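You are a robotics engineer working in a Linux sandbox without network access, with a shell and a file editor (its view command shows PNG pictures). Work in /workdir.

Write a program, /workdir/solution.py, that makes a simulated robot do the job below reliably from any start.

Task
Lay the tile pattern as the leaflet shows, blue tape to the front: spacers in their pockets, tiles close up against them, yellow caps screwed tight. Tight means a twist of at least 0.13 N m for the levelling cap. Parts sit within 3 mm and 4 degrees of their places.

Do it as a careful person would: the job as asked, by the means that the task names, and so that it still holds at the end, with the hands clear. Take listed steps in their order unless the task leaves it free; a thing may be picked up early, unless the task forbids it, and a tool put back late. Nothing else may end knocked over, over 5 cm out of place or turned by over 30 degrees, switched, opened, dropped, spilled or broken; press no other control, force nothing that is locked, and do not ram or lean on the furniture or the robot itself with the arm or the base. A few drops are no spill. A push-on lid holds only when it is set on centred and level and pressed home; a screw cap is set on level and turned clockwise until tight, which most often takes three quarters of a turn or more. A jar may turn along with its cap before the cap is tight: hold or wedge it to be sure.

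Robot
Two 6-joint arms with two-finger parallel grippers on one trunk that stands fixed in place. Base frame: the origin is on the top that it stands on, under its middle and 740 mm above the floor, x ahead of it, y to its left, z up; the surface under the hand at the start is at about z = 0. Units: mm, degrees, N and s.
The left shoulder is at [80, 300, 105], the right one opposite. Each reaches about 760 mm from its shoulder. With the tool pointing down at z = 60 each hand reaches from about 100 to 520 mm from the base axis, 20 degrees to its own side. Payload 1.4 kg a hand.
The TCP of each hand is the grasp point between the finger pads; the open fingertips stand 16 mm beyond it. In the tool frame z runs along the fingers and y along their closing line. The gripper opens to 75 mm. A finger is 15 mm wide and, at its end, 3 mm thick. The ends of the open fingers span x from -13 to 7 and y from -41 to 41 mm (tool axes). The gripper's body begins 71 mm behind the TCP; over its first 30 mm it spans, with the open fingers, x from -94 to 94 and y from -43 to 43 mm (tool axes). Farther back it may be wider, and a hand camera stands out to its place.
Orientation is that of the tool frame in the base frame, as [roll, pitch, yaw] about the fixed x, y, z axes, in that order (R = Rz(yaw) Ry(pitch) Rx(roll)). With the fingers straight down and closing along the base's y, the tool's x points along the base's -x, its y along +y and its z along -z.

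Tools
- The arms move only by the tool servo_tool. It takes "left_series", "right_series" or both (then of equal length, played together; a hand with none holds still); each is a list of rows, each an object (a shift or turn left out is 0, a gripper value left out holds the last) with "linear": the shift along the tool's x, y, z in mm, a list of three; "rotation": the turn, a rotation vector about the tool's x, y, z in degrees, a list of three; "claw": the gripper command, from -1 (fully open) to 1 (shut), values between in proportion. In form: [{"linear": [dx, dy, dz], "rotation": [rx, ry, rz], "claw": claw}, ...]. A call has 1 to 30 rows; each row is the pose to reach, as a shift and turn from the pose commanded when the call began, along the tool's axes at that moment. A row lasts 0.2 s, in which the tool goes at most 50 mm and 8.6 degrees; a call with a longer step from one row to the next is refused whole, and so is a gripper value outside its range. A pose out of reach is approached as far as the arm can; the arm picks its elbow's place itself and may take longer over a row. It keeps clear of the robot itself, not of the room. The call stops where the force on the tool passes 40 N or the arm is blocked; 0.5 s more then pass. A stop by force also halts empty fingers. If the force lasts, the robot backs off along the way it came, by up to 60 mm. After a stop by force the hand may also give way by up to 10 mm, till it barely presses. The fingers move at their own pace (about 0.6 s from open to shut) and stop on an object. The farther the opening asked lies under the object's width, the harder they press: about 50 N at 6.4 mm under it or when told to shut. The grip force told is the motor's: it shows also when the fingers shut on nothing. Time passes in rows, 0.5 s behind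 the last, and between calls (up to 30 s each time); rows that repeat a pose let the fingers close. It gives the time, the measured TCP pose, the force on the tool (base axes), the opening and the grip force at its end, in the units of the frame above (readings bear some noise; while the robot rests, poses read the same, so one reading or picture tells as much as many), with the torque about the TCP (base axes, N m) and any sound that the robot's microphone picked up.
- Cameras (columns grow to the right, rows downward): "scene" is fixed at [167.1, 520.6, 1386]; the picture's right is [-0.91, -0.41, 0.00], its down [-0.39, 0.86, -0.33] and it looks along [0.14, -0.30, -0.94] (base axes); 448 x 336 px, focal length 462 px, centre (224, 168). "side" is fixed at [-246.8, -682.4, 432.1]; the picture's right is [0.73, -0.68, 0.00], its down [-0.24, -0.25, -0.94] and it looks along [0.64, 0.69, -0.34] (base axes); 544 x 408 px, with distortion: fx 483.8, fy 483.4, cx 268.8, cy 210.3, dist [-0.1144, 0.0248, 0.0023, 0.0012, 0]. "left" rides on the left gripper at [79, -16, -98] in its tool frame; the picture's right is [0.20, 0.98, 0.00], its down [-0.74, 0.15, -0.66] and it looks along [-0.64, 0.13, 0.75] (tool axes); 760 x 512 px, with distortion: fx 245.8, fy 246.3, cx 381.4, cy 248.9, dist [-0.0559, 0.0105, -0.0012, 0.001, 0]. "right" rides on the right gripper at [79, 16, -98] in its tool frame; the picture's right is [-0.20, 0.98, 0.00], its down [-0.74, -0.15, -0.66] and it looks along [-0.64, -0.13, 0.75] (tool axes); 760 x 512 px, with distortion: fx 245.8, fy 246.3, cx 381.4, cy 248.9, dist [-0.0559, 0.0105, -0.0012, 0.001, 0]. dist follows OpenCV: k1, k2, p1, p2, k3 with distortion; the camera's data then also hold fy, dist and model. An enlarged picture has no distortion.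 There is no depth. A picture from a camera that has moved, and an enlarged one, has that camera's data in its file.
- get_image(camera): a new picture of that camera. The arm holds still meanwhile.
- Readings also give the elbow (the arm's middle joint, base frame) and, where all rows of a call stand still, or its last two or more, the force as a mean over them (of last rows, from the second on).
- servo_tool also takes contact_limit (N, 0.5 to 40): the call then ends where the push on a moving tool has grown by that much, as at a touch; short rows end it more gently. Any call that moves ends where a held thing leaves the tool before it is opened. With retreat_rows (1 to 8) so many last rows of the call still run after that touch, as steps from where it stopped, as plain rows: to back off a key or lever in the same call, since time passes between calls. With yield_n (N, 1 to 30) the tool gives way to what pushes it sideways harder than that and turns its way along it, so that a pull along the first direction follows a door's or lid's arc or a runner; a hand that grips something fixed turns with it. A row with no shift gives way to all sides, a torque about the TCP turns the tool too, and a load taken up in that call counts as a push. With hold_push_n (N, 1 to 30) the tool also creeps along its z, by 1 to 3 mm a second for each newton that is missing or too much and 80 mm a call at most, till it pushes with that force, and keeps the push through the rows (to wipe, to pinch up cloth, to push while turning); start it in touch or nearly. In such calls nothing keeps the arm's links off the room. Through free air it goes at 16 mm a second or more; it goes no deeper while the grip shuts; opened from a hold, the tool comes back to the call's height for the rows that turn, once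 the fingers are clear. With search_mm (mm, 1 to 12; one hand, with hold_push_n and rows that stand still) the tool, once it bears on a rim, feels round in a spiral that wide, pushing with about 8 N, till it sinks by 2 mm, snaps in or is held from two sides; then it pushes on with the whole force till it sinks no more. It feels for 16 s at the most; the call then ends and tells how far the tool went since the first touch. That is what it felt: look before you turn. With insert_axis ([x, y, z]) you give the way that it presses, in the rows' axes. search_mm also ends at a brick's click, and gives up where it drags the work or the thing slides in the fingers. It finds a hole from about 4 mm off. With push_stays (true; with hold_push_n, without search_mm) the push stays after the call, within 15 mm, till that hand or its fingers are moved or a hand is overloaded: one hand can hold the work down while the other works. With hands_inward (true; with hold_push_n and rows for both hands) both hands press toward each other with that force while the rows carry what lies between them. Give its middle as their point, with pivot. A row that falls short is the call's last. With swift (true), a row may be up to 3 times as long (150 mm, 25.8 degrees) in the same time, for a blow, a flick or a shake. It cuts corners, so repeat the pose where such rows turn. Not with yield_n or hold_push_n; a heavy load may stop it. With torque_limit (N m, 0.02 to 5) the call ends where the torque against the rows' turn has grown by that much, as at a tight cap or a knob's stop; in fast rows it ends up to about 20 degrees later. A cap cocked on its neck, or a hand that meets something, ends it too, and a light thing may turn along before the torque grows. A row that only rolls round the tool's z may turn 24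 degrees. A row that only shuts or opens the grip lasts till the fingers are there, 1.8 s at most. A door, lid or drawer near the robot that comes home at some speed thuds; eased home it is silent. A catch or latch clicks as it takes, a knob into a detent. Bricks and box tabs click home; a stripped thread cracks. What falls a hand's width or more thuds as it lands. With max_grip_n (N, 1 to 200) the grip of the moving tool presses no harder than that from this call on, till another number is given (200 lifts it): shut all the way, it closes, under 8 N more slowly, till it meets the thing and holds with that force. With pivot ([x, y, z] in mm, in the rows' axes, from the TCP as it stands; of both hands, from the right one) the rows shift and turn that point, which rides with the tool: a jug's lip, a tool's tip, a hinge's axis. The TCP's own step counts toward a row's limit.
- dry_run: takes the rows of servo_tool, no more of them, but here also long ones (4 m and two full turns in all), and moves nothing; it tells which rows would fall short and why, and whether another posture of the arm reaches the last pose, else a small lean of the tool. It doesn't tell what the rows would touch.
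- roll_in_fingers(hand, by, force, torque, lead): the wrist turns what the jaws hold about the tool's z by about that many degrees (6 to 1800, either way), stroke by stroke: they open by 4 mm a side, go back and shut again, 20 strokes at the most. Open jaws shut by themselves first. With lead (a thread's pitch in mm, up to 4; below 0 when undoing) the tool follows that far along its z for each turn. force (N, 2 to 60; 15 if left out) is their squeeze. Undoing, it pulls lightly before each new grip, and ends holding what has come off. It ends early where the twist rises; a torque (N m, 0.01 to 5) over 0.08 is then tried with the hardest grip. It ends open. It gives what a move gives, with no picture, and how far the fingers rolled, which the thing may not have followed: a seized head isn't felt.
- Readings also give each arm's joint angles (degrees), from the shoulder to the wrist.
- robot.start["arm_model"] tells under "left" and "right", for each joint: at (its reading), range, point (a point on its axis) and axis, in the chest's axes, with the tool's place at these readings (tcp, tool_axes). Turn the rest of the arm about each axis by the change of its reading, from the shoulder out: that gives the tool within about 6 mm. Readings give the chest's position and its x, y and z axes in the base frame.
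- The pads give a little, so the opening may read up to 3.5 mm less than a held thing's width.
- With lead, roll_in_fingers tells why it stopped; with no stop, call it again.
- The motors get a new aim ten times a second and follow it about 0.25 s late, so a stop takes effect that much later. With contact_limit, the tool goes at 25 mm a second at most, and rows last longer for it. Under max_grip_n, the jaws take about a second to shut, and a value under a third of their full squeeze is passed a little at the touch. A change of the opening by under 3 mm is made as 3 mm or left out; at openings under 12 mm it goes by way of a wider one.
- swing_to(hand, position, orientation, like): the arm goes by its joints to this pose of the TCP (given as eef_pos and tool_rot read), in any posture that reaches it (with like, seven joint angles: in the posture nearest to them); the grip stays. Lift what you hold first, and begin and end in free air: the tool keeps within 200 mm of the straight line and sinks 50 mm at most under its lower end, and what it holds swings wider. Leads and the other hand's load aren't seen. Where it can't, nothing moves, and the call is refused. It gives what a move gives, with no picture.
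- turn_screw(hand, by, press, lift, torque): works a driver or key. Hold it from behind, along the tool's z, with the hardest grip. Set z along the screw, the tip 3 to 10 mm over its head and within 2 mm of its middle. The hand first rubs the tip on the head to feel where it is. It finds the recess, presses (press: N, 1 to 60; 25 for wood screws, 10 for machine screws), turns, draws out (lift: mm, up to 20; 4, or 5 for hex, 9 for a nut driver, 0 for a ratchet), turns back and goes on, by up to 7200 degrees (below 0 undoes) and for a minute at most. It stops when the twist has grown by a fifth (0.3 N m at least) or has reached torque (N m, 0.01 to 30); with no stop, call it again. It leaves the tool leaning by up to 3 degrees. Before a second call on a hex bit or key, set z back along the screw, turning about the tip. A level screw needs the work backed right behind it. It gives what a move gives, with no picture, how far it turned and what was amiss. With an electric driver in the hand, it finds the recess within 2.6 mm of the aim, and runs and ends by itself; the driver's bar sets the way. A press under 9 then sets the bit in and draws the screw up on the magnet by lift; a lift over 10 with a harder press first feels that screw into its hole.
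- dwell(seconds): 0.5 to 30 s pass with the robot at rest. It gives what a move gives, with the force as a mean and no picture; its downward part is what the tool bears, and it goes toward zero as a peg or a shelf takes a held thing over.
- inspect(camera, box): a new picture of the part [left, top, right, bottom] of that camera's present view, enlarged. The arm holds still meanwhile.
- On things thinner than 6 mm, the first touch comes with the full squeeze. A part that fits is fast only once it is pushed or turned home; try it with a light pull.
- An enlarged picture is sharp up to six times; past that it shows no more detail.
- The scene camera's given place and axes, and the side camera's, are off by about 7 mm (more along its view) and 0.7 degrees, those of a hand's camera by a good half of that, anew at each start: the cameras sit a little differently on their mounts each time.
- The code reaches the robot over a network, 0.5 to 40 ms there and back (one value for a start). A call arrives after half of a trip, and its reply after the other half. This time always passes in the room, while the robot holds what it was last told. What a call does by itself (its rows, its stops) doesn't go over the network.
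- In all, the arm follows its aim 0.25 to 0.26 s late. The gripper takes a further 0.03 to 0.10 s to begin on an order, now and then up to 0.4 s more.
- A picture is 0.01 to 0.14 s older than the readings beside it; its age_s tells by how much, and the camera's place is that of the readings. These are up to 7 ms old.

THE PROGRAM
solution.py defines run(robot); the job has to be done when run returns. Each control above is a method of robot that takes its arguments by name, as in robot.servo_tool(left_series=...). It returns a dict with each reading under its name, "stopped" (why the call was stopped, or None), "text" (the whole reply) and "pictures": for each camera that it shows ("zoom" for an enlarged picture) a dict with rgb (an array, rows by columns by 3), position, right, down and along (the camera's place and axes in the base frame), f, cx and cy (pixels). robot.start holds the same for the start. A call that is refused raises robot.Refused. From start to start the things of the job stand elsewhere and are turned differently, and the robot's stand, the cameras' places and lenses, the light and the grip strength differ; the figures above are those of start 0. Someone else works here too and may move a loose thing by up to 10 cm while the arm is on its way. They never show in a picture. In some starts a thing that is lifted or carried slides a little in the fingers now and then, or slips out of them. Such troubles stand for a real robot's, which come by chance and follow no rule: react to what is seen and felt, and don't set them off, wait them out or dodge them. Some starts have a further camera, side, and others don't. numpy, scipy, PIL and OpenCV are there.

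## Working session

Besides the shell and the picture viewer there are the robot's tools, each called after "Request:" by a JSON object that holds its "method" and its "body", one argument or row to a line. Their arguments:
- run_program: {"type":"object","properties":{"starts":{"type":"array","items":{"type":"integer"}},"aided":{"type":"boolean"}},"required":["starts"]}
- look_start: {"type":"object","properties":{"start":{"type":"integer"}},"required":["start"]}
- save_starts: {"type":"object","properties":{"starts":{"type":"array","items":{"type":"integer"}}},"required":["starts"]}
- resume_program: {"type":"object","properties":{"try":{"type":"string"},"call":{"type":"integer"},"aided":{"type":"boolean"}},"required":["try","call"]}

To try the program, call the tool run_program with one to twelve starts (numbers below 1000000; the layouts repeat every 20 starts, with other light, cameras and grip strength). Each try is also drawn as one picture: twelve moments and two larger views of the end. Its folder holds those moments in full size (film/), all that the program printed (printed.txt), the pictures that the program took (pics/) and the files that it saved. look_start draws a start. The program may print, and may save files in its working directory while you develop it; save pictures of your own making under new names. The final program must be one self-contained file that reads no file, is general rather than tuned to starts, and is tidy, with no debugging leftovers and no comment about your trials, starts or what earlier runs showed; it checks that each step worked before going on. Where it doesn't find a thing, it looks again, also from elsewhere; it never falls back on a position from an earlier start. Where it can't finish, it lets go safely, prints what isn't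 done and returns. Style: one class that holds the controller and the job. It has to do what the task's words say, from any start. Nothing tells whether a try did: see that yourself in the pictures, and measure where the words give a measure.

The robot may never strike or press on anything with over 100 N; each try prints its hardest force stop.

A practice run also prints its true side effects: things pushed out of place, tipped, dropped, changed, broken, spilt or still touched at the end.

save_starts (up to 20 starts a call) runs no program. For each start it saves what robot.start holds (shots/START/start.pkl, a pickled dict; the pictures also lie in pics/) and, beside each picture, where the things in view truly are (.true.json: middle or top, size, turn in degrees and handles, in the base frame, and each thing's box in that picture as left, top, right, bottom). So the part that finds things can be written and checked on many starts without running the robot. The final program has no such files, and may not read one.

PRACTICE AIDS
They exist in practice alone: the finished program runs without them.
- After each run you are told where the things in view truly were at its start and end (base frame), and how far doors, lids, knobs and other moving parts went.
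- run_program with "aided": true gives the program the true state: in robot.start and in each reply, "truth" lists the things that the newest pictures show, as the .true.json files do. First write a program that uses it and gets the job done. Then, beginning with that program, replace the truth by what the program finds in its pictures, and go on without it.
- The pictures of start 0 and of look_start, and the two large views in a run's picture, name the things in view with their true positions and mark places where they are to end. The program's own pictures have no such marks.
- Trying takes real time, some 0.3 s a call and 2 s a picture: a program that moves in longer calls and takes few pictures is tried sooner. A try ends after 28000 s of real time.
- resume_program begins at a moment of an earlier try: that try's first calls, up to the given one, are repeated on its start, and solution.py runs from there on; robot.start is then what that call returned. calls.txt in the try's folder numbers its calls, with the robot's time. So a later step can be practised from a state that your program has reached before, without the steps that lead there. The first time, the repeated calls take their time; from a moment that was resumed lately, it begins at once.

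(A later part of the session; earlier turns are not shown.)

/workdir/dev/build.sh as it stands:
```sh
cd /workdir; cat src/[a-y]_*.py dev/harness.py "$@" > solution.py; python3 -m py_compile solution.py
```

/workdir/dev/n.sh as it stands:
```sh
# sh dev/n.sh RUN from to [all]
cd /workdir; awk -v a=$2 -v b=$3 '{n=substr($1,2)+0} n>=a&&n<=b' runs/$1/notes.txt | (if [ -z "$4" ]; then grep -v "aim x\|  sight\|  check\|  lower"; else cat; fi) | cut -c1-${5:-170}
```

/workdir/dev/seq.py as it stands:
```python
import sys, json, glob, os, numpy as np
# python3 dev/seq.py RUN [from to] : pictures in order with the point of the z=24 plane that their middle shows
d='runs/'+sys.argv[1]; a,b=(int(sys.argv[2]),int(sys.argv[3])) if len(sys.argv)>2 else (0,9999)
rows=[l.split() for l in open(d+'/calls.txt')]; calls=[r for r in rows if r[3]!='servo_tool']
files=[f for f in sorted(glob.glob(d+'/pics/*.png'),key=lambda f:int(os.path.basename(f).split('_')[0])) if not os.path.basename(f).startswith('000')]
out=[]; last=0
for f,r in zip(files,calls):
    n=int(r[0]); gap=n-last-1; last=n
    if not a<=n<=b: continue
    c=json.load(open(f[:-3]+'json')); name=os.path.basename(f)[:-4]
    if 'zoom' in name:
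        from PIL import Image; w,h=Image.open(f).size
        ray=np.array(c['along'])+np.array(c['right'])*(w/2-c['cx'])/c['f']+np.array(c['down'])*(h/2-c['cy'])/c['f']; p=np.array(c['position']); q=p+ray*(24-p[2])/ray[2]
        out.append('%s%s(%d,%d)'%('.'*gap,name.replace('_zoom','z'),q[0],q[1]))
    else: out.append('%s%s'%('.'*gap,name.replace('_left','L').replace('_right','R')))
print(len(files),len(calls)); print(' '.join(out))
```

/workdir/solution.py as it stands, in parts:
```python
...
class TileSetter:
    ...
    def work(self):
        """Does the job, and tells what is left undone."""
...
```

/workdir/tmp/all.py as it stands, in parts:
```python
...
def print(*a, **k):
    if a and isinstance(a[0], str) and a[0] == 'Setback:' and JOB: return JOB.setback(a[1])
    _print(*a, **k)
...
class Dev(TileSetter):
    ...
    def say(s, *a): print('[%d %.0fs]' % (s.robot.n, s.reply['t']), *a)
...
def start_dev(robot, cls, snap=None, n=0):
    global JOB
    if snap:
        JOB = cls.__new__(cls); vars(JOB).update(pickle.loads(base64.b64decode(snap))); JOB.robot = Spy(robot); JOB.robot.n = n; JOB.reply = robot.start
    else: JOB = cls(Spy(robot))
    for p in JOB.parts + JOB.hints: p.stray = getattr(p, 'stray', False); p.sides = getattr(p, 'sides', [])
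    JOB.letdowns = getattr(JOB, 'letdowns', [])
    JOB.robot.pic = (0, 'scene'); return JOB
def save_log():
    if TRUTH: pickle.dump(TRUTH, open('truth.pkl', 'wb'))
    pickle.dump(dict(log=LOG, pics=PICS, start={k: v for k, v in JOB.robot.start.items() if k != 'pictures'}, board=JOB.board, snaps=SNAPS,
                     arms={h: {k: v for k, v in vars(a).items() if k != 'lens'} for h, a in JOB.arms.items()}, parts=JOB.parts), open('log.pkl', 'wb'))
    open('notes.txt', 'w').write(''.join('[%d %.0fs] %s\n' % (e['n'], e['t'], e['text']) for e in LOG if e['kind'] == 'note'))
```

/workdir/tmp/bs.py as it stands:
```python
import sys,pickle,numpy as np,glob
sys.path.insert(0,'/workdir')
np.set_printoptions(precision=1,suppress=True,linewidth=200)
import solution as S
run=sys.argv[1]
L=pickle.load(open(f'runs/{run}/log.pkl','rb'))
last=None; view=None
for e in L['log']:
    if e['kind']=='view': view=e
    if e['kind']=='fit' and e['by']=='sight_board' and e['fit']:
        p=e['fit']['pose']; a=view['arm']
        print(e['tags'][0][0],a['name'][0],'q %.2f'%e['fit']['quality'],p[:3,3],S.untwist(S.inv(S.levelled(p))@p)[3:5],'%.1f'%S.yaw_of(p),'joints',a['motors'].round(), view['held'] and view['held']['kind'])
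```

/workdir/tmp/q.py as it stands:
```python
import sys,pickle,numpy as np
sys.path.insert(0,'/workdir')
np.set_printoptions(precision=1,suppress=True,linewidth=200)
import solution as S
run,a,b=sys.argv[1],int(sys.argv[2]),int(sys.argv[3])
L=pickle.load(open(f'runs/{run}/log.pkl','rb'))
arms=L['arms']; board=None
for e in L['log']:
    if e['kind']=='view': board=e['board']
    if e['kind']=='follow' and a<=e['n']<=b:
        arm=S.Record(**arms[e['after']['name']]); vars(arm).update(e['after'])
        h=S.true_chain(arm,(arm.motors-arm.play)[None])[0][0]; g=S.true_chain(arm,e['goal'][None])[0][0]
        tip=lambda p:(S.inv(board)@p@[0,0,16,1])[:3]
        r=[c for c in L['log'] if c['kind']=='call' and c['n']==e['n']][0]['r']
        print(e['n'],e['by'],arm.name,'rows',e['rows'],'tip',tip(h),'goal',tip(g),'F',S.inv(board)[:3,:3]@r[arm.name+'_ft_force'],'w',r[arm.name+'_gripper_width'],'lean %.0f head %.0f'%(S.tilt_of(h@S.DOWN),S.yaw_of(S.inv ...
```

View /workdir/tmp/a.png

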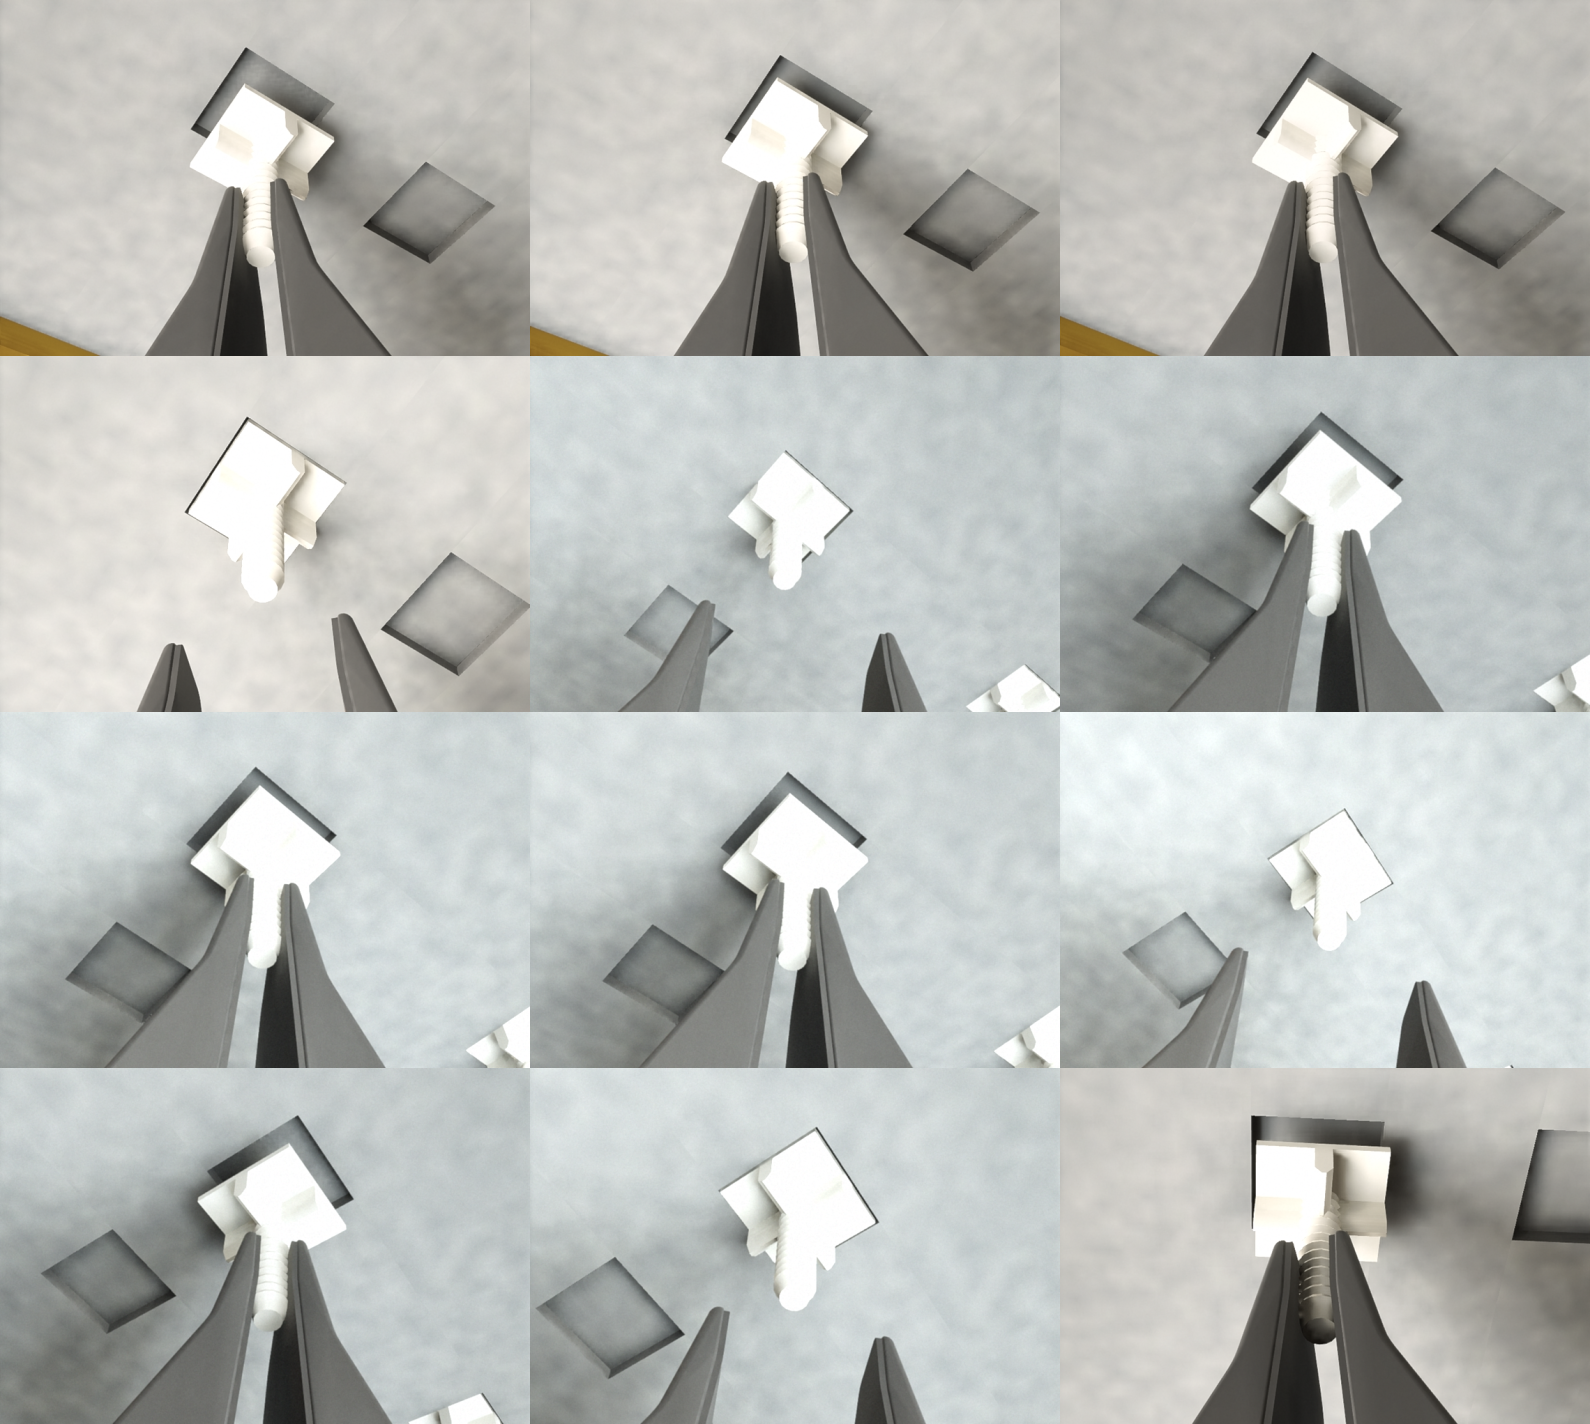

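```bash
cd /workdir && for s in 602 609 618; do echo == $s; python3 dev/seq.py 034_start$s 95 560 | tail -1 | cut -c1-3300; done
```

```text
== 602
.......118R 119z(397,-36) .122z(482,-321) ......130R 131z(378,84) ......138R 139z(374,82) .142z(389,-290) ...146R 147z(436,113) ........158z(388,-298) ....163R 164z(423,100) ......173z(388,-289) ....178R 179z(423,98) ........189R 190z(420,95) .....197R 198z(420,90) ..201z(465,272) ....207L 208z(380,152) ......215L 216z(375,162) ..220z(360,387) ....225L 226z(381,-49) ........236L 237z(380,-31) ..240z(464,397) ......248L 249z(382,47) .....256L 257z(378,65) ..260z(253,269) ....266L 267z(438,147) .269L 270z(437,159) ....275L 276z(433,161) ..280L 281z(418,140) ....286L 287z(414,136) .....293L 294z(414,136) ....299L 300z(414,138) ..304z(484,-235) ......311R 312z(409,-77) .314R 315z(413,-61) .......324R 325z(420,-61) .......333R 334z(414,-64) .....341R 342z(414,-64) .....348R 349z(414,-64) ..352z(356,268) ....358L 359z(440,47) .361L 362z(440,59) ....367L 368z(436,65) .....374L 375z(416,60) .....382L 383z(418,57) ....388L 389z(417,61) ..392z(259,390) .....398L 399z(321,151) .402L 403z(321,162) ....408L 409z(317,165) ....414L 415z(321,167) ....420L 421z(322,169) ..424z(353,-197) ....430R 431z(329,-72) .433R 434z(328,-79) ....439R 440z(326,-85) ....445R 446z(330,-85) ....451R 452z(330,-84) ..456z(247,-199) ....461R 462z(333,32) .464R 465z(332,21) ....470R 471z(329,17) ....476R 477z(334,20) ..481z(482,-359) ....486R 487z(324,-93) ....492R 493z(321,-88) ..496z(317,-41) ......503L 504z(395,132) ........514L 515z(393,116) .517L 518z(404,116) .......526z(408,122) .....533z(408,119) ......540z(408,119) ....545z(408,118) ....550z(408,116) ....556z(407,115) ....561z(407,114) ....566z(407,114) ............579L 580z(406,108) ..583z(322,-355) ..587R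 588z(332,-316) .590z(358,-318) ...594R 595z(348,-58) ........604R 605z(347,-44) ..608R 609z(335,-7)
== 609
....121R 122z(304,-112) .....128R 129z(306,-112) ...134R 135z(303,-109) .137z(196,-411) ..141R 142z(266,-388) .144z(259,-388) ....150R 151z(353,-120) ....156R 157z(357,-114) ..161z(314,306) ....167L 168z(243,6) .170L 171z(242,18) .....177L 178z(243,21) ..182z(230,13) ...186R 187z(331,-163) .....194R 195z(319,-176) ..199z(419,171) ....204L 205z(330,27) .....212L 213z(322,42) ..216z(419,305) ....222L 223z(329,-79) .....229L 230z(321,-64) .232z(216,206) ....238L 239z(203,181) .241z(208,166) ....247L 248z(392,28) .250L 251z(385,39) .....258L 259z(385,44) .....265L 266z(372,44) ....271L 272z(372,45) ..276z(423,-292) ....281R 282z(384,-162) .284R 285z(382,-173) ....291R 292z(380,-178) ..295R 296z(380,-142) ....301R 302z(377,-141) ..306R 307z(367,-174) ....312R 313z(366,-174) ....318R 319z(365,-176) ..323z(209,303) ....328L 329z(396,-80) .331L 332z(388,-69) ........342z(227,348) ...346L 347z(395,-78) .349L 350z(390,-72) .......359L 360z(383,-60) .......368L 369z(369,-60) .......378L 379z(366,-99) ..382z(315,168) ....387L 388z(256,23) .390L 391z(260,37) .......400L 401z(261,41) ......408L 409z(263,43) ....414L 415z(265,43) ....420L 421z(265,43) ..425z(316,-293) ....430R 431z(283,-293) .433z(311,-321) ...437R 438z(268,-162) .440R 441z(262,-171) ....447R 448z(260,-175) ....453R 454z(263,-178) ..457z(214,-296) ....462R 463z(263,-54) .465R 466z(261,-65) ....472R 473z(258,-68) ....478R 479z(261,-73) .481z(361,-495) ....486R 487z(308,-12) .....493R 494z(304,-4) ..498R 499z(277,5) .....505z(277,7) ....510z(276,7) ....515z(276,7) ....521z(277,6) ....526z(277,4) ....531z(277,4) .....537z(278,4) ....543z(278,3) ..............558R 559z(281,3) .561z(427,-477) .....567R 568z(366,-12) .....574R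 575z(359,-6) ..579R 580z(330,5) .....586z(330,8) ....591z(329,8) ....596z(329,7) ....602z(331,6) ....607z(331,6)
== 618
.116z(401,-313) ....122R 123z(376,77) ....128R 129z(361,75) .132z(480,-306) ....137R 138z(422,99) ........148R 149z(399,75) .....156R 157z(412,85) ...162z(401,91) ....168L 169z(415,76) .....175L 176z(409,83) .179z(464,268) ....184L 185z(389,139) .....192L 193z(384,154) ..196z(356,391) ....202L 203z(390,-75) .......212L 213z(385,-55) ..216z(460,403) .......225L 226z(390,31) ......234L 235z(388,43) ......242L 243z(388,43) ......251L 252z(386,44) .....258L 259z(383,46) ..263z(250,272) ....268L 269z(452,138) .271L 272z(448,150) .....279L 280z(442,154) ....285L 286z(427,157) .....292L 293z(427,158) ..297z(484,-248) ......304R 305z(406,-65) .308R 309z(418,-61) .....315R 316z(421,-57) ..319R 320z(428,-92) .......329R 330z(424,-92) .....336R 337z(424,-92) ....342R 343z(425,-94) ..347z(248,401) ....352L 353z(238,420) .355z(248,405) ....361L 362z(453,29) .364L 365z(445,41) .....371L 372z(442,47) .....378L 379z(425,52) ....385L 386z(424,52) ..389z(358,270) ....394L 395z(330,139) .397L 398z(328,148) .....405L 406z(325,153) .....412L 413z(331,150) ....418L 419z(333,150) ..422z(353,-195) ....428R 429z(327,-83) .431R 432z(328,-91) ....437R 438z(325,-95) ....443R 444z(328,-97) ..447z(247,-192) ....453R 454z(334,17) .456R 457z(332,12) ......464R 465z(329,6) .....471R 472z(332,3) .475z(485,-367) ...479R 480z(333,-75) ....485R 486z(326,-77) ..489z(318,-68) ...493L 494z(423,104) .....501L 502z(409,97) .504L 505z(406,102) .....511z(409,104) ....516z(409,103) ....521z(409,103) ....527z(409,102) ....532z(408,100) ....537z(407,99) ....542z(407,99) ....548z(407,98) ............561L 562z(406,96) ..565z(323,-359) ...569R 570z(344,-55) ......577R 578z(345,-42) ..582L 583z(356,-8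) ........592z(357,-3) ......599z(357,-4) ......607z(356,-6)
```

```bash
cd /workdir && cat > dev/e16.py <<'E'
def run(robot):
    j=start_dev(robot,Dev); j.robot.limit=400
    try: j.work(); j.say('end')
    except Exception: print(traceback.format_exc()[-100:])
    finally: save_log()
E
sh dev/build.sh dev/e16.py
```

```text
(no output)
```

Request:
{"method": "run_program", "body": {
  "starts": [601,602,609,618,402],
  "aided": true
}}

```text
start 601: the program ran to its end; ended at 681 s after 401 calls; force stops 0; side effects: tl tile10 is still touched; picture: runs/035_start601/film.png
truly, at the start (base frame, mm): backer board middle [344.0, -53.0, 23.0], turned 85.0 degrees; glazed tile middle [370.0, 325.0, 23.0], turned -90.0 degrees; glazed tile middle [265.0, 195.0, 23.0], turned -90.0 degrees; glazed tile middle [370.0, -315.0, 23.0], turned -90.0 degrees; glazed tile middle [475.0, 195.0, 23.0], turned -90.0 degrees; glazed tile middle [475.0, -315.0, 23.0], turned -90.0 degrees; glazed tile middle [265.0, 325.0, 23.0], turned -90.0 degrees; glazed tile middle [265.0, -315.0, 23.0], turned -90.0 degrees; glazed tile middle [370.0, 195.0, 23.0], turned -90.0 degrees; glazed tile middle [475.0, 325.0, 23.0], turned -90.0 degrees; levelling spacer middle [236.0, -401.0, 32.0], turned -32.0 degrees; levelling spacer middle [330.0, -410.0, 32.0], turned -90.0 degrees; levelling spacer middle [392.0, -397.0, 32.0], turned -136.0 degrees; levelling spacer middle [490.0, -410.0, 32.0], turned -90.0 degrees; levelling cap middle [250.0, -472.0, 24.0], turned -90.0 degrees; levelling cap middle [330.0, -472.0, 24.0], turned -90.0 degrees
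truly, at the end (base frame, mm): backer board middle [344.0, -53.0, 23.0], turned 85.0 degrees; glazed tile middle [370.0, 325.0, 23.0], turned -90.0 degrees; glazed tile middle [265.0, 195.0, 23.0], turned -90.0 degrees; glazed tile middle [299.0, 54.0, 29.0], turned -95.0 degrees; glazed tile middle [275.0, -151.0, 43.0], turned -95.0 degrees; glazed tile middle [344.0, -54.0, 29.0], turned -95.0 degrees; glazed tile middle [353.0, 50.0, 29.0], turned -95.0 degrees; glazed tile middle [336.0, -157.0, 29.0], turned -95.0 degrees; glazed tile middle [370.0, 195.0, 23.0], turned -90.0 degrees; glazed tile middle [475.0, 325.0, 23.0], turned -90.0 degrees; levelling spacer middle [322.0, 0.0, 41.0], turned 85.0 degrees; levelling spacer middle [376.0, -4.0, 41.0], turned -5.0 degrees; levelling spacer middle [367.0, -108.0, 41.0], turned -95.0 degrees; levelling spacer middle [313.0, -103.0, 41.0], turned -5.0 degrees; levelling cap middle [250.0, -472.0, 24.0], turned -90.0 degrees; levelling cap middle [330.0, -472.0, 24.0], turned -90.0 degrees
[145 299s] SETBACK the spacer does not sit in its place
[204 374s] SETBACK the spacer does not sit in its place
[292 496s] SETBACK the spacer does not go down
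Gave up: enough calls

                                       ^^^^^^^^^^^^^^^^^^^^^^^^^^^^^^^^^
SystemError: enough calls

start 602: the program ran to its end; ended at 705 s after 401 calls; force stops 0; side effects: tl tile20 is still touched; picture: runs/035_start602/film.png
truly, at the start (base frame, mm): backer board middle [370.0, 40.0, 23.0], turned -90.0 degrees; glazed tile middle [370.0, 425.0, 23.0], turned -90.0 degrees; glazed tile middle [265.0, 295.0, 23.0], turned -90.0 degrees; glazed tile middle [370.0, -215.0, 23.0], turned -90.0 degrees; glazed tile middle [475.0, 295.0, 23.0], turned -90.0 degrees; glazed tile middle [475.0, -215.0, 23.0], turned -90.0 degrees; glazed tile middle [265.0, 425.0, 23.0], turned -90.0 degrees; glazed tile middle [265.0, -215.0, 23.0], turned -90.0 degrees; glazed tile middle [370.0, 295.0, 23.0], turned -90.0 degrees; glazed tile middle [475.0, 425.0, 23.0], turned -90.0 degrees; levelling spacer middle [250.0, -310.0, 32.0], turned -90.0 degrees; levelling spacer middle [330.0, -310.0, 32.0], turned -90.0 degrees; levelling spacer middle [393.0, -293.0, 32.0], turned -109.0 degrees; levelling spacer middle [490.0, -310.0, 32.0], turned -90.0 degrees; levelling cap middle [250.0, -372.0, 24.0], turned -90.0 degrees; levelling cap middle [330.0, -372.0, 24.0], turned -90.0 degrees
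truly, at the end (base frame, mm): backer board middle [370.0, 40.0, 23.0], turned -90.0 degrees; glazed tile middle [370.0, -64.0, 29.0], turned 90.0 degrees; glazed tile middle [424.0, 143.0, 29.0], turned 90.0 degrees; glazed tile middle [317.0, -64.0, 29.0], turned 91.0 degrees; glazed tile middle [371.0, 144.0, 29.0], turned 90.0 degrees; glazed tile middle [424.0, -63.0, 29.0], turned 90.0 degrees; glazed tile middle [316.0, 145.0, 29.0], turned 90.0 degrees; glazed tile middle [312.0, 38.0, 38.0], turned 90.0 degrees; glazed tile middle [424.0, 40.0, 29.0], turned 90.0 degrees; glazed tile middle [369.0, 40.0, 29.0], turned 90.0 degrees; levelling spacer middle [343.0, -12.0, 41.0], turned -179.0 degrees; levelling spacer middle [397.0, -12.0, 41.0], turned 90.0 degrees; levelling spacer middle [397.0, 92.0, 41.0], turned -91.0 degrees; levelling spacer middle [343.0, 92.0, 41.0], turned 0.0 degrees; levelling cap middle [250.0, -372.0, 24.0], turned -90.0 degrees; levelling cap middle [330.0, -372.0, 24.0], turned -90.0 degrees
Gave up: enough calls

                                       ^^^^^^^^^^^^^^^^^^^^^^^^^^^^^^^^^
SystemError: enough calls

start 609: the program ran to its end; ended at 740 s after 401 calls; force stops 0; side effects: tl cap2 is still touched; picture: runs/035_start609/film.png
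truly, at the start (base frame, mm): backer board middle [320.0, -60.0, 23.0], turned -90.0 degrees; glazed tile middle [320.0, 325.0, 23.0], turned -90.0 degrees; glazed tile middle [215.0, 195.0, 23.0], turned -90.0 degrees; glazed tile middle [320.0, -315.0, 23.0], turned -90.0 degrees; glazed tile middle [425.0, 195.0, 23.0], turned -90.0 degrees; glazed tile middle [425.0, -315.0, 23.0], turned -90.0 degrees; glazed tile middle [215.0, 325.0, 23.0], turned -90.0 degrees; glazed tile middle [215.0, -315.0, 23.0], turned -90.0 degrees; glazed tile middle [320.0, 195.0, 23.0], turned -90.0 degrees; glazed tile middle [425.0, 325.0, 23.0], turned -90.0 degrees; levelling spacer middle [200.0, -410.0, 32.0], turned -90.0 degrees; levelling spacer middle [280.0, -410.0, 32.0], turned -90.0 degrees; levelling spacer middle [360.0, -410.0, 32.0], turned -90.0 degrees; levelling spacer middle [440.0, -410.0, 32.0], turned -90.0 degrees; levelling cap middle [200.0, -472.0, 24.0], turned -90.0 degrees; levelling cap middle [261.0, -468.0, 24.0], turned 85.0 degrees
truly, at the end (base frame, mm): backer board middle [320.0, -60.0, 23.0], turned -90.0 degrees; glazed tile middle [321.0, -164.0, 29.0], turned 90.0 degrees; glazed tile middle [373.0, 44.0, 29.0], turned -90.0 degrees; glazed tile middle [266.0, -164.0, 29.0], turned 90.0 degrees; glazed tile middle [319.0, 43.0, 29.0], turned 90.0 degrees; glazed tile middle [374.0, -163.0, 29.0], turned 90.0 degrees; glazed tile middle [373.0, -60.0, 29.0], turned -90.0 degrees; glazed tile middle [266.0, -61.0, 29.0], turned 90.0 degrees; glazed tile middle [266.0, 43.0, 29.0], turned 89.0 degrees; glazed tile middle [320.0, -61.0, 29.0], turned 90.0 degrees; levelling spacer middle [347.0, -112.0, 41.0], turned -178.0 degrees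; levelling spacer middle [293.0, -112.0, 41.0], turned -180.0 degrees; levelling spacer middle [293.0, -8.0, 41.0], turned -179.0 degrees; levelling spacer middle [347.0, -8.0, 41.0], turned -180.0 degrees; levelling cap middle [200.0, -472.0, 24.0], turned -90.0 degrees; levelling cap middle [261.0, -468.0, 24.0], turned 85.0 degrees
[273 509s] SETBACK the hand is held up
Gave up: enough calls

                                       ^^^^^^^^^^^^^^^^^^^^^^^^^^^^^^^^^
SystemError: enough calls

start 618: the program ran to its end; ended at 770 s after 401 calls; force stops 0; side effects: none; picture: runs/035_start618/film.png
truly, at the start (base frame, mm): backer board middle [370.0, 40.0, 23.0], turned -90.0 degrees; glazed tile middle [370.0, 425.0, 23.0], turned -90.0 degrees; glazed tile middle [265.0, 295.0, 23.0], turned -90.0 degrees; glazed tile middle [370.0, -215.0, 23.0], turned -90.0 degrees; glazed tile middle [475.0, 295.0, 23.0], turned -90.0 degrees; glazed tile middle [475.0, -215.0, 23.0], turned -90.0 degrees; glazed tile middle [265.0, 425.0, 23.0], turned -90.0 degrees; glazed tile middle [265.0, -215.0, 23.0], turned -90.0 degrees; glazed tile middle [370.0, 295.0, 23.0], turned -90.0 degrees; glazed tile middle [475.0, 425.0, 23.0], turned -90.0 degrees; levelling spacer middle [236.0, -298.0, 32.0], turned 106.0 degrees; levelling spacer middle [330.0, -310.0, 32.0], turned -90.0 degrees; levelling spacer middle [410.0, -310.0, 32.0], turned -90.0 degrees; levelling spacer middle [490.0, -310.0, 32.0], turned -90.0 degrees; levelling cap middle [245.0, -381.0, 24.0], turned 171.0 degrees; levelling cap middle [330.0, -372.0, 24.0], turned -90.0 degrees
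truly, at the end (base frame, mm): backer board middle [370.0, 40.0, 23.0], turned -90.0 degrees; glazed tile middle [370.0, -64.0, 29.0], turned 90.0 degrees; glazed tile middle [424.0, 144.0, 29.0], turned 90.0 degrees; glazed tile middle [370.0, -215.0, 23.0], turned -90.0 degrees; glazed tile middle [370.0, 144.0, 29.0], turned 90.0 degrees; glazed tile middle [475.0, -215.0, 23.0], turned -90.0 degrees; glazed tile middle [265.0, 425.0, 23.0], turned -90.0 degrees; glazed tile middle [265.0, -215.0, 23.0], turned -90.0 degrees; glazed tile middle [370.0, 295.0, 23.0], turned -90.0 degrees; glazed tile middle [370.0, 41.0, 31.0], turned 90.0 degrees; levelling spacer middle [397.0, -13.0, 42.0], turned 0.0 degrees; levelling spacer middle [343.0, -12.0, 41.0], turned 180.0 degrees; levelling spacer middle [343.0, 92.0, 41.0], turned 0.0 degrees; levelling spacer middle [397.0, 92.0, 41.0], turned 90.0 degrees; levelling cap middle [245.0, -381.0, 24.0], turned 171.0 degrees; levelling cap middle [330.0, -372.0, 24.0], turned -90.0 degrees
[120 227s] SETBACK the hand is held up
   STOP 131 stopped in row 28 (right hand): the held thing left the tool; the commanded pose is now the measured one
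[131 254s] SETBACK stopped in row 28 (right hand): the held thing left the tool; the commanded pose is now th
[267 511s] strays after 1 zooms | spacer 391.7 88.2 41.5 yaw 36 tilt 107
[267 511s] stand up spacer 391.7 88.2 41.5 tilt 107 dir -50 left h 0 cost 140 lean 0, 48 left 58 at 301.4 59.5 74.3
[285 551s] strays after 1 zooms | spacer 309.3 52.6 42.2 yaw -15 tilt 106
[285 551s] stand up spacer 309.3 52.6 42.2 tilt 106 dir -105 right h 1 cost 102 lean 32, 48 left 27 at 305.1 -10.9 74.7
[297 584s] strays after 1 zooms | spacer 306.8 -16.4 28.7 yaw 22 tilt 0
Gave up: enough calls

                                       ^^^^^^^^^^^^^^^^^^^^^^^^^^^^^^^^^
SystemError: enough calls

start 402: the program ran to its end; ended at 725 s after 401 calls; force stops 0; side effects: none; picture: runs/035_start402/film.png
truly, at the start (base frame, mm): backer board middle [370.0, 40.0, 23.0], turned -90.0 degrees; glazed tile middle [370.0, 425.0, 23.0], turned -90.0 degrees; glazed tile middle [265.0, 295.0, 23.0], turned -90.0 degrees; glazed tile middle [370.0, -215.0, 23.0], turned -90.0 degrees; glazed tile middle [475.0, 295.0, 23.0], turned -90.0 degrees; glazed tile middle [475.0, -215.0, 23.0], turned -90.0 degrees; glazed tile middle [265.0, 425.0, 23.0], turned -90.0 degrees; glazed tile middle [265.0, -215.0, 23.0], turned -90.0 degrees; glazed tile middle [370.0, 295.0, 23.0], turned -90.0 degrees; glazed tile middle [475.0, 425.0, 23.0], turned -90.0 degrees; levelling spacer middle [250.0, -310.0, 32.0], turned -90.0 degrees; levelling spacer middle [330.0, -310.0, 32.0], turned -90.0 degrees; levelling spacer middle [393.0, -293.0, 32.0], turned -109.0 degrees; levelling spacer middle [490.0, -310.0, 32.0], turned -90.0 degrees; levelling cap middle [250.0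, -372.0, 24.0], turned -90.0 degrees; levelling cap middle [330.0, -372.0, 24.0], turned -90.0 degrees
truly, at the end (base frame, mm): backer board middle [370.0, 40.0, 23.0], turned -90.0 degrees; glazed tile middle [372.0, -64.0, 29.0], turned 92.0 degrees; glazed tile middle [424.0, 144.0, 29.0], turned 90.0 degrees; glazed tile middle [314.0, -64.0, 29.0], turned 90.0 degrees; glazed tile middle [370.0, 144.0, 29.0], turned 90.0 degrees; glazed tile middle [424.0, -64.0, 29.0], turned 89.0 degrees; glazed tile middle [316.0, 145.0, 29.0], turned 90.0 degrees; glazed tile middle [265.0, -215.0, 23.0], turned -90.0 degrees; glazed tile middle [424.0, 40.0, 29.0], turned 90.0 degrees; glazed tile middle [369.0, 41.0, 29.0], turned 90.0 degrees; levelling spacer middle [343.0, -12.0, 41.0], turned 180.0 degrees; levelling spacer middle [398.0, -11.0, 41.0], turned 0.0 degrees; levelling spacer middle [397.0, 92.0, 41.0], turned 179.0 degrees; levelling spacer middle [343.0, 93.0, 41.0], turned 0.0 degrees; levelling cap middle [250.0, -372.0, 24.0], turned -90.0 degrees; levelling cap middle [330.0, -372.0, 24.0], turned -90.0 degrees
[64 127s] SETBACK the spacer is not where it was
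[68 132s] strays after 1 zooms | spacer 303.9 -335.7 15.4 yaw 1 tilt 0
[123 233s] SETBACK the board is not where it was
[136 266s] SETBACK the hand is held up
Gave up: enough calls

                                       ^^^^^^^^^^^^^^^^^^^^^^^^^^^^^^^^^
SystemError: enough calls
```

```bash
cd /workdir && cp tmp/solution_034.py solution.py; for r in runs/035_*; do echo == $r; grep -h "SETBACK\|RELAY" $r/notes.txt | cut -c1-130; done
```

```text
== runs/035_start402
[64 127s] SETBACK the spacer is not where it was
[123 233s] SETBACK the board is not where it was
[136 266s] SETBACK the hand is held up
[140 276s] bring spacer 411.2 -291.0 right cost 9 lean 0 to 55.0 -80.0 0.0 RELAY
== runs/035_start601
[145 299s] SETBACK the spacer does not sit in its place
[204 374s] SETBACK the spacer does not sit in its place
[292 496s] SETBACK the spacer does not go down
== runs/035_start602
== runs/035_start609
[124 233s] bring red 309.4 325.4 left cost 3 lean 0 to -90.0 -80.0 0.0 RELAY
[273 509s] SETBACK the hand is held up
== runs/035_start618
[120 227s] SETBACK the hand is held up
[131 254s] SETBACK stopped in row 28 (right hand): the held thing left the tool; the commanded pose is now the measured one
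```

```bash
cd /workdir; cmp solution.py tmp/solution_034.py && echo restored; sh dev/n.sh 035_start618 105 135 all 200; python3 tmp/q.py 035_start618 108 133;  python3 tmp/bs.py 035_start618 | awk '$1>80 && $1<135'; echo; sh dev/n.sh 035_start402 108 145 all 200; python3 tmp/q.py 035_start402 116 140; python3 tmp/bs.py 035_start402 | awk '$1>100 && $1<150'
```

```text
restored
[108 202s]   check q 0.58 0.71 -51.5 -27.4 -3.1 -0.3 -0.4 -179.7
[108 202s]   done 0.2 -0.2 -0.0 0.2 0.0
[108 202s] bring spacer 508.9 -295.5 right cost 32 lean 20 to -52.0 27.0 -4.0 
[112 211s]   aim x2 0.5 -0.6 -0.1 -0.1 0.2 -0.2
[113 212s]   took; seen off 3.2 0.9 -2.1 -0.1 0.3 0.6 width 6.2
[116 218s]   sight q 0.72 0.72 inhand 0.1 0.6 -0.2 0.2 0.2 -0.0 | board 2.1 2.5 0.0 -0.1 -0.3 -0.5 | off -2.1 6.2 17.0 1.2 -0.5 0.4 | F 1.9 1.9 1.4
[120 227s] SETBACK the hand is held up
[124 236s] bring spacer 512.5 -294.9 right cost 39 lean 20 to -52.0 27.0 -4.0 
[129 246s]   aim x3 -0.3 -0.5 -0.4 0.1 -0.1 0.0
[130 247s]   took; seen off -6.5 0.8 -0.3 0.0 0.1 0.0 width 6.2
[131 254s] SETBACK stopped in row 28 (right hand): the held thing left the tool; the commanded pose is now the measured one
109 take right rows 16 tip [358.4 114.4  54.4] goal [357.9 113.3  55.5] F [-0.3  0.4  0.1] w 34.3 lean 20 head -46
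111 aim right rows 8 tip [358.7 115.4   9.6] goal [359.1 116.6  11.8] F [0.5 2.1 0.4] w 34.3 lean 20 head -46
112 aim right rows 5 tip [359.8 116.7  11.7] goal [359.1 116.6  11.8] F [-0.3 -3.3 -1.2] w 34.3 lean 19 head -46
114 set_down right rows 24 tip [-55.1  27.7  37.2] goal [-52.1  27.1  31.9] F [-1.8  2.   1.4] w 6.2 lean 21 head -45
117 aim right rows 6 tip [-48.6  30.6  35.9] goal [-49.3  30.   27.2] F [ 2.4 -2.7 -1. ] w 6.2 lean 21 head -45
118 aim right rows 5 tip [-48.7  29.6  23.8] goal [-49.3  30.   27.2] F [-1.6  1.2 -1.7] w 6.2 lean 19 head -45
119 aim right rows 5 tip [-54.1  32.4  34.2] goal [-49.3  30.   27.2] F [ 4.  -5.3  2.1] w 6.2 lean 21 head -45
120 aim right rows 5 tip [-54.3  35.3  41.9] goal [-49.3  30.   27.2] F [ 2.9 -3.3  1.5] w 6.2 lean 23 head -45
121 put_back right rows 23 tip [359.4 108.3  15.5] goal [359.7 116.7  25.7] F [-0.8 -3.8 -1.3] w 6.2 lean 18 head -46
122 put_back right rows 4 tip [360.5 111.   11.7] goal [359.7 116.7  11.7] F [-0.2  1.4  4.8] w 6.2 lean 18 head -46
124 lift right rows 5 tip [360.5 113.3  47.1] goal [359.9 116.7  51.7] F [-0.4 -4.7 -1.4] w 24.3 lean 19 head -46
125 take right rows 16 tip [360.4 112.6  50. ] goal [360.3 117.   51.8] F [ 0.3 -3.  -0.7] w 34.3 lean 20 head -136
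127 aim right rows 8 tip [356.9 105.9   4. ] goal [356.5 110.8   9.6] F [-0.8 -2.1 -0.4] w 34.3 lean 20 head -135
128 aim right rows 5 tip [357.4 109.3   8.5] goal [356.5 110.8   9.6] F [-0.8 -2.8  0.1] w 34.3 lean 20 head -135
129 aim right rows 5 tip [357.  110.6  10.1] goal [356.5 110.8   9.6] F [-0.  -0.9  0.6] w 34.3 lean 20 head -135
131 set_down right rows 24 tip [-53.6  27.7  43.6] goal [-52.9  28.   33.2] F [-1.3  1.9  1.5] w 0.0 lean 21 head -46
132 park right rows 19 tip [ 455.8 -113.4  102.7] goal [ 456.3 -114.8  103.1] F [-1.2  0.5 -0.6] w 0.0 lean 2 head -118
133 survey left rows 12 tip [-74.9  20.2 101.8] goal [-75.8  20.2 104.4] F [-0.9 -1.4 -1. ] w 75.1 lean 10 head -122
86 r q 0.68 [376.4  53.8  27.1] [-0.1 -0.1] -87.0 joints [ 34.  41.  61.  83.  89. 106.] spacer
93 r q 0.65 [376.4  53.6  26.6] [-0.2 -0.1] -87.0 joints [ 33.  40.  58.  86.  90. 105.] None
101 r q 0.65 [375.5  55.8  27.6] [-0.3  0.1] -86.7 joints [52. 51. 43. 78. 99. 34.] spacer
107 r q 0.58 [374.5  57.4  28.2] [-0.  0.] -86.5 joints [52. 52. 35. 84. 99. 35.] None
115 r q 0.48 [377.2  55.5  28.2] [-0.1 -0.3] -87.0 joints [48. 58. 29. 77. 90. -0.] spacer
115 r q 0.47 [378.8  55.8  27.3] [-0.5 -0.1] -86.4 joints [48. 58. 29. 77. 90. -0.] spacer

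[109 210s]   sight q 0.71 0.71 inhand 0.6 -0.5 -0.2 -0.3 -0.5 -0.4 | board -2.1 0.4 1.0 -0.0 0.2 -0.1 | off -3.7 2.8 13.5 -0.4 -0.3 -0.6 | F 1.4 0.9 0.2
[110 214s]   aim x1 -0.7 0.4 0.2 -0.1 0.2 -0.1
[111 215s]   lower (7, -4, 6.4) calls 1 0.2 0.4 -0.1 0.2 -0.1 0.2 F 0.4 1.1 3.0
[115 218s]   check q 0.69 0.73 -52.3 -27.2 -3.5 0.2 -0.2 -179.9
[115 218s]   done -0.1 -0.1 0.0 0.0 0.0
[115 218s] bring spacer 410.6 -291.2 right cost 35 lean 20 to -52.0 27.0 -4.0 
[119 227s]   aim x2 -1.5 -0.6 1.0 -0.1 -0.2 -0.0
[120 228s]   took; seen off 0.9 -0.3 -0.9 0.2 -0.0 0.0 width 6.1
[123 233s] SETBACK the board is not where it was
[127 246s] bring spacer 411.6 -292.3 right cost 39 lean 20 to -52.0 27.0 -4.0 
[130 253s]   aim x1 0.1 0.2 -0.7 -0.0 -0.1 -0.3
[131 254s]   took; seen off -0.3 1.6 0.2 0.0 -0.1 -0.0 width 6.3
[134 260s]   sight q 0.72 0.72 inhand 0.0 0.1 -0.0 -0.2 0.1 -0.0 | board 4.0 -0.3 -4.2 -0.6 -1.2 -0.7 | off 6.1 -1.0 20.5 -1.7 -1.7 0.5 | F 2.7 4.0 1.1
[136 266s] SETBACK the hand is held up
[140 276s] bring spacer 411.2 -291.0 right cost 9 lean 0 to 55.0 -80.0 0.0 RELAY
[143 284s]   aim x1 0.9 -0.6 0.8 0.0 0.3 0.0
[144 285s]   took; seen off -2.8 -0.4 -0.0 -0.1 0.1 -0.1 width 6.1
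116 take right rows 15 tip [332.7  21.4  54.4] goal [332.5  20.7  54.6] F [0.1 0.6 0. ] w 34.2 lean 20 head -64
118 aim right rows 8 tip [333.6  21.7  11.4] goal [333.4  21.3  14.4] F [-0.7  0.3  0.6] w 34.2 lean 20 head -64
119 aim right rows 5 tip [333.2  23.2  14. ] goal [333.4  21.3  14.4] F [0.  0.3 1.7] w 34.2 lean 20 head -64
121 set_down right rows 23 tip [-53.9  28.7  35.2] goal [-53.5  28.4  32.1] F [ 1.5 -1.  -0.3] w 6.1 lean 20 head -45
124 put_back right rows 22 tip [333.1  22.4  25. ] goal [333.2  23.   27.2] F [-1.7  0.9  0.6] w 6.1 lean 20 head -64
125 put_back right rows 4 tip [333.4  22.4  13.3] goal [333.2  23.   13.2] F [-0.2  1.1  2.5] w 6.1 lean 20 head -64
127 lift right rows 5 tip [334.9  23.   53.5] goal [333.3  22.8  53.2] F [-1.2 -0.1 -0.3] w 24.1 lean 20 head -64
128 take right rows 17 tip [335.6  21.3  53.6] goal [334.7  21.1  54.4] F [0.9 1.5 0.7] w 34.2 lean 20 head -154
130 aim right rows 8 tip [332.7  21.4  15.2] goal [333.1  21.5  14.6] F [-0.1  1.7  1.6] w 34.2 lean 20 head -154
132 set_down right rows 23 tip [-54.   28.5  35. ] goal [-52.2  27.1  33. ] F [-4.   2.7  1.1] w 6.3 lean 21 head -45
135 aim right rows 6 tip [-49.7  29.5  27.9] goal [-48.2  27.9  21.6] F [ 0.3 -0.6  0.2] w 6.3 lean 19 head -45
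136 aim right rows 5 tip [-52.2  31.6  33.8] goal [-48.2  27.9  21.6] F [-1.5  0.4  1.5] w 6.3 lean 20 head -45
137 put_back right rows 22 tip [335.1  18.4  26.5] goal [333.1  20.7  28.3] F [-0.4 -0.3  1.1] w 6.3 lean 20 head -154
138 put_back right rows 4 tip [333.3  19.4  14.3] goal [333.1  20.8  14.3] F [-0.1  0.4  2.7] w 6.3 lean 20 head -154
140 lift right rows 4 tip [333.4  20.1  52.4] goal [333.2  20.6  54.2] F [-0.3 -0.8 -0.7] w 24.3 lean 20 head -154
108 r q 0.69 [389.5  41.6  25. ] [-0.2 -0. ] -89.9 joints [ 53.  50.  42.  79. 100.  33.] spacer
114 r q 0.69 [389.8  41.9  24.5] [-0.3 -0. ] -89.9 joints [53. 52. 34. 85. 99. 32.] None
122 r q 0.11 [394.   36.6  20.8] [-1.4 -0.4] -89.7 joints [48. 59. 26. 78. 91. -2.] spacer
122 r q 0.28 [379.3  24.6   8.1] [-2.4  1.6] -88.5 joints [48. 59. 26. 78. 91. -2.] spacer
122 r q 0.27 [373.8  20.2  14.6] [-0.6  1.3] -93.6 joints [48. 59. 26. 78. 91. -2.] spacer
133 r q 0.29 [390.2  39.3  22.8] [-1.2  1.2] -89.9 joints [48. 58. 28. 77. 91. -2.] spacer
133 r q 0.41 [389.5  37.9  20.3] [-0.8 -1.2] -90.6 joints [48. 58. 28. 77. 91. -2.] spacer
146 r q 0.63 [389.6  42.5  27.2] [0.1 0.2] -89.8 joints [42. 22. 90. 74. 89. 98.] spacer
```

```bash
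cd /workdir && sh dev/n.sh 035_start609 252 300 all 200; python3 tmp/q.py 035_start609 262 276; python3 tmp/bs.py 035_start609 | awk '$1>250 && $1<300'
```

```text
[254 462s]   check q 0.54 0.62 103.0 55.2 0.2 -0.1 -0.0 0.3
[256 467s]   aim x1 0.7 -0.9 -1.0 0.1 0.3 -0.3
[260 470s]   check q 0.52 0.59 103.1 54.3 0.3 -0.1 0.0 0.0
[260 470s]   done -0.4 0.2 0.0 0.0 0.0
[260 470s] bring red 205.8 328.4 left cost 11 lean 8 to 0.0 59.0 0.0 
[264 482s]   aim x1 0.0 1.0 0.1 -0.3 0.2 0.1
[265 484s]   took; seen off 0.5 -1.0 0.7 0.6 -0.7 0.1 width 49.2
[269 492s]   sight q 0.72 0.72 inhand -0.0 -0.1 0.2 0.3 -0.1 0.1 | board 3.0 5.1 8.3 0.9 -1.0 -0.5 | off 10.5 5.8 30.5 1.1 -1.1 0.6 | F -3.6 4.6 -2.7
[272 503s]   sight q 0.74 0.74 inhand 0.0 -0.0 -0.0 -0.1 -0.0 -0.0 | board -4.7 -3.9 -6.3 -0.6 1.3 0.3 | off -6.2 -4.9 32.1 -1.1 0.6 -0.5 | F 3.0 -3.7 1.4
[273 509s] SETBACK the hand is held up
[278 522s] bring red 206.1 329.0 left cost 13 lean 8 to 0.0 59.0 0.0 
[282 534s]   aim x1 0.6 0.5 -1.0 -0.2 0.0 0.3
[283 535s]   took; seen off 1.5 1.6 0.7 0.5 1.2 -0.2 width 49.0
[286 540s]   sight q 0.72 0.72 inhand -2.4 0.1 -0.5 -0.6 -1.4 -0.0 | board 4.2 4.3 7.3 0.8 -1.0 -0.3 | off -8.2 -4.7 30.1 -1.1 -0.9 0.1 | F -3.1 3.2 -2.4
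[289 546s]   sight q 0.72 0.72 inhand 0.0 -0.0 0.0 0.0 -0.0 -0.0 | board -4.6 -4.0 -6.1 -0.9 1.1 0.2 | off 6.6 4.0 28.4 0.9 -1.0 -0.3 | F 3.9 -4.7 -0.2
[293 554s]   aim x4 -0.1 -1.2 -0.4 0.3 0.1 0.1
[294 556s]   lower (13, -4, 6.4) calls 1 0.5 1.1 -1.4 0.2 -0.1 -0.0 F 0.9 -1.6 1.8
[298 558s]   check q 0.57 0.71 -0.3 58.0 -0.2 -0.1 0.1 179.8
262 take left rows 15 tip [-389.4  -98.3   35.1] goal [-390.1  -98.    35.5] F [-0.3 -0.5 -0.2] w 74.8 lean 8 head -1
264 aim left rows 7 tip [-391.2  -97.5    6.9] goal [-391.2  -96.6    7. ] F [ 0.1 -0.   0.4] w 74.8 lean 8 head -1
267 set_down left rows 24 tip [14.2 69.3 41.8] goal [ 1.1 59.1 47.6] F [-4.7 -3.5 -2.7] w 49.2 lean 10 head 180
270 set_down left rows 5 tip [-6.7 55.4 36. ] goal [ 4.3 64.2 29. ] F [3.8 2.9 1.4] w 49.2 lean 7 head 179
273 aim left rows 7 tip [-15.7  46.6  28.3] goal [-3.9 55.4  7.8] F [3.1 1.6 6. ] w 49.2 lean 7 head -180
275 put_back left rows 24 tip [-405.5 -116.5   48.7] goal [-392.7 -105.1   20.4] F [1.1 0.8 1. ] w 49.0 lean 11 head -1
276 put_back left rows 11 tip [-393.2 -106.8   10.3] goal [-393.1 -105.4    6.4] F [-1.  -1.1  4.5] w 49.0 lean 8 head -1
253 r q 0.54 [310.8 -59.2  25.8] [ 0.2 -0.5] -89.0 joints [ 14.  18.  95.  64.  90. 108.] None
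259 r q 0.52 [310.4 -59.5  25.6] [ 0.1 -0.5] -89.0 joints [ 14.  18.  96.  64.  91. 108.] None
268 l q 0.33 [315.  -63.6  33.3] [ 1.  -0.6] -90.0 joints [ 51.  57.  28.  82.  83. -37.] tile
268 l q 0.38 [315.5 -62.4  34. ] [ 1.  -1.5] -89.4 joints [ 51.  57.  28.  82.  83. -37.] tile
268 l q 0.39 [315.3 -62.4  33.8] [ 1.  -1.2] -89.7 joints [ 51.  57.  28.  82.  83. -37.] tile
271 l q 0.50 [311.7 -57.9  27.5] [ 0.4 -0.1] -89.1 joints [ 51.  52.  39.  80.  83. -38.] tile
271 l q 0.52 [311.6 -57.8  27.3] [0.3 0.2] -89.3 joints [ 51.  52.  39.  80.  83. -38.] tile
285 l q 0.47 [316.  -62.   34.8] [ 1.2 -1.2] -89.5 joints [ 51.  56.  29.  82.  84. -38.] tile
285 l q 0.47 [316.  -62.   34.9] [ 1.2 -1.3] -89.4 joints [ 51.  56.  29.  82.  84. -38.] tile
288 l q 0.52 [312.  -57.6  28.5] [ 0.3 -0.1] -89.2 joints [ 50.  49.  44.  77.  82. -39.] tile
297 l q 0.57 [310.5 -58.1  27.9] [0.2 0.1] -89.3 joints [ 50.  49.  44.  76.  82. -38.] None
```

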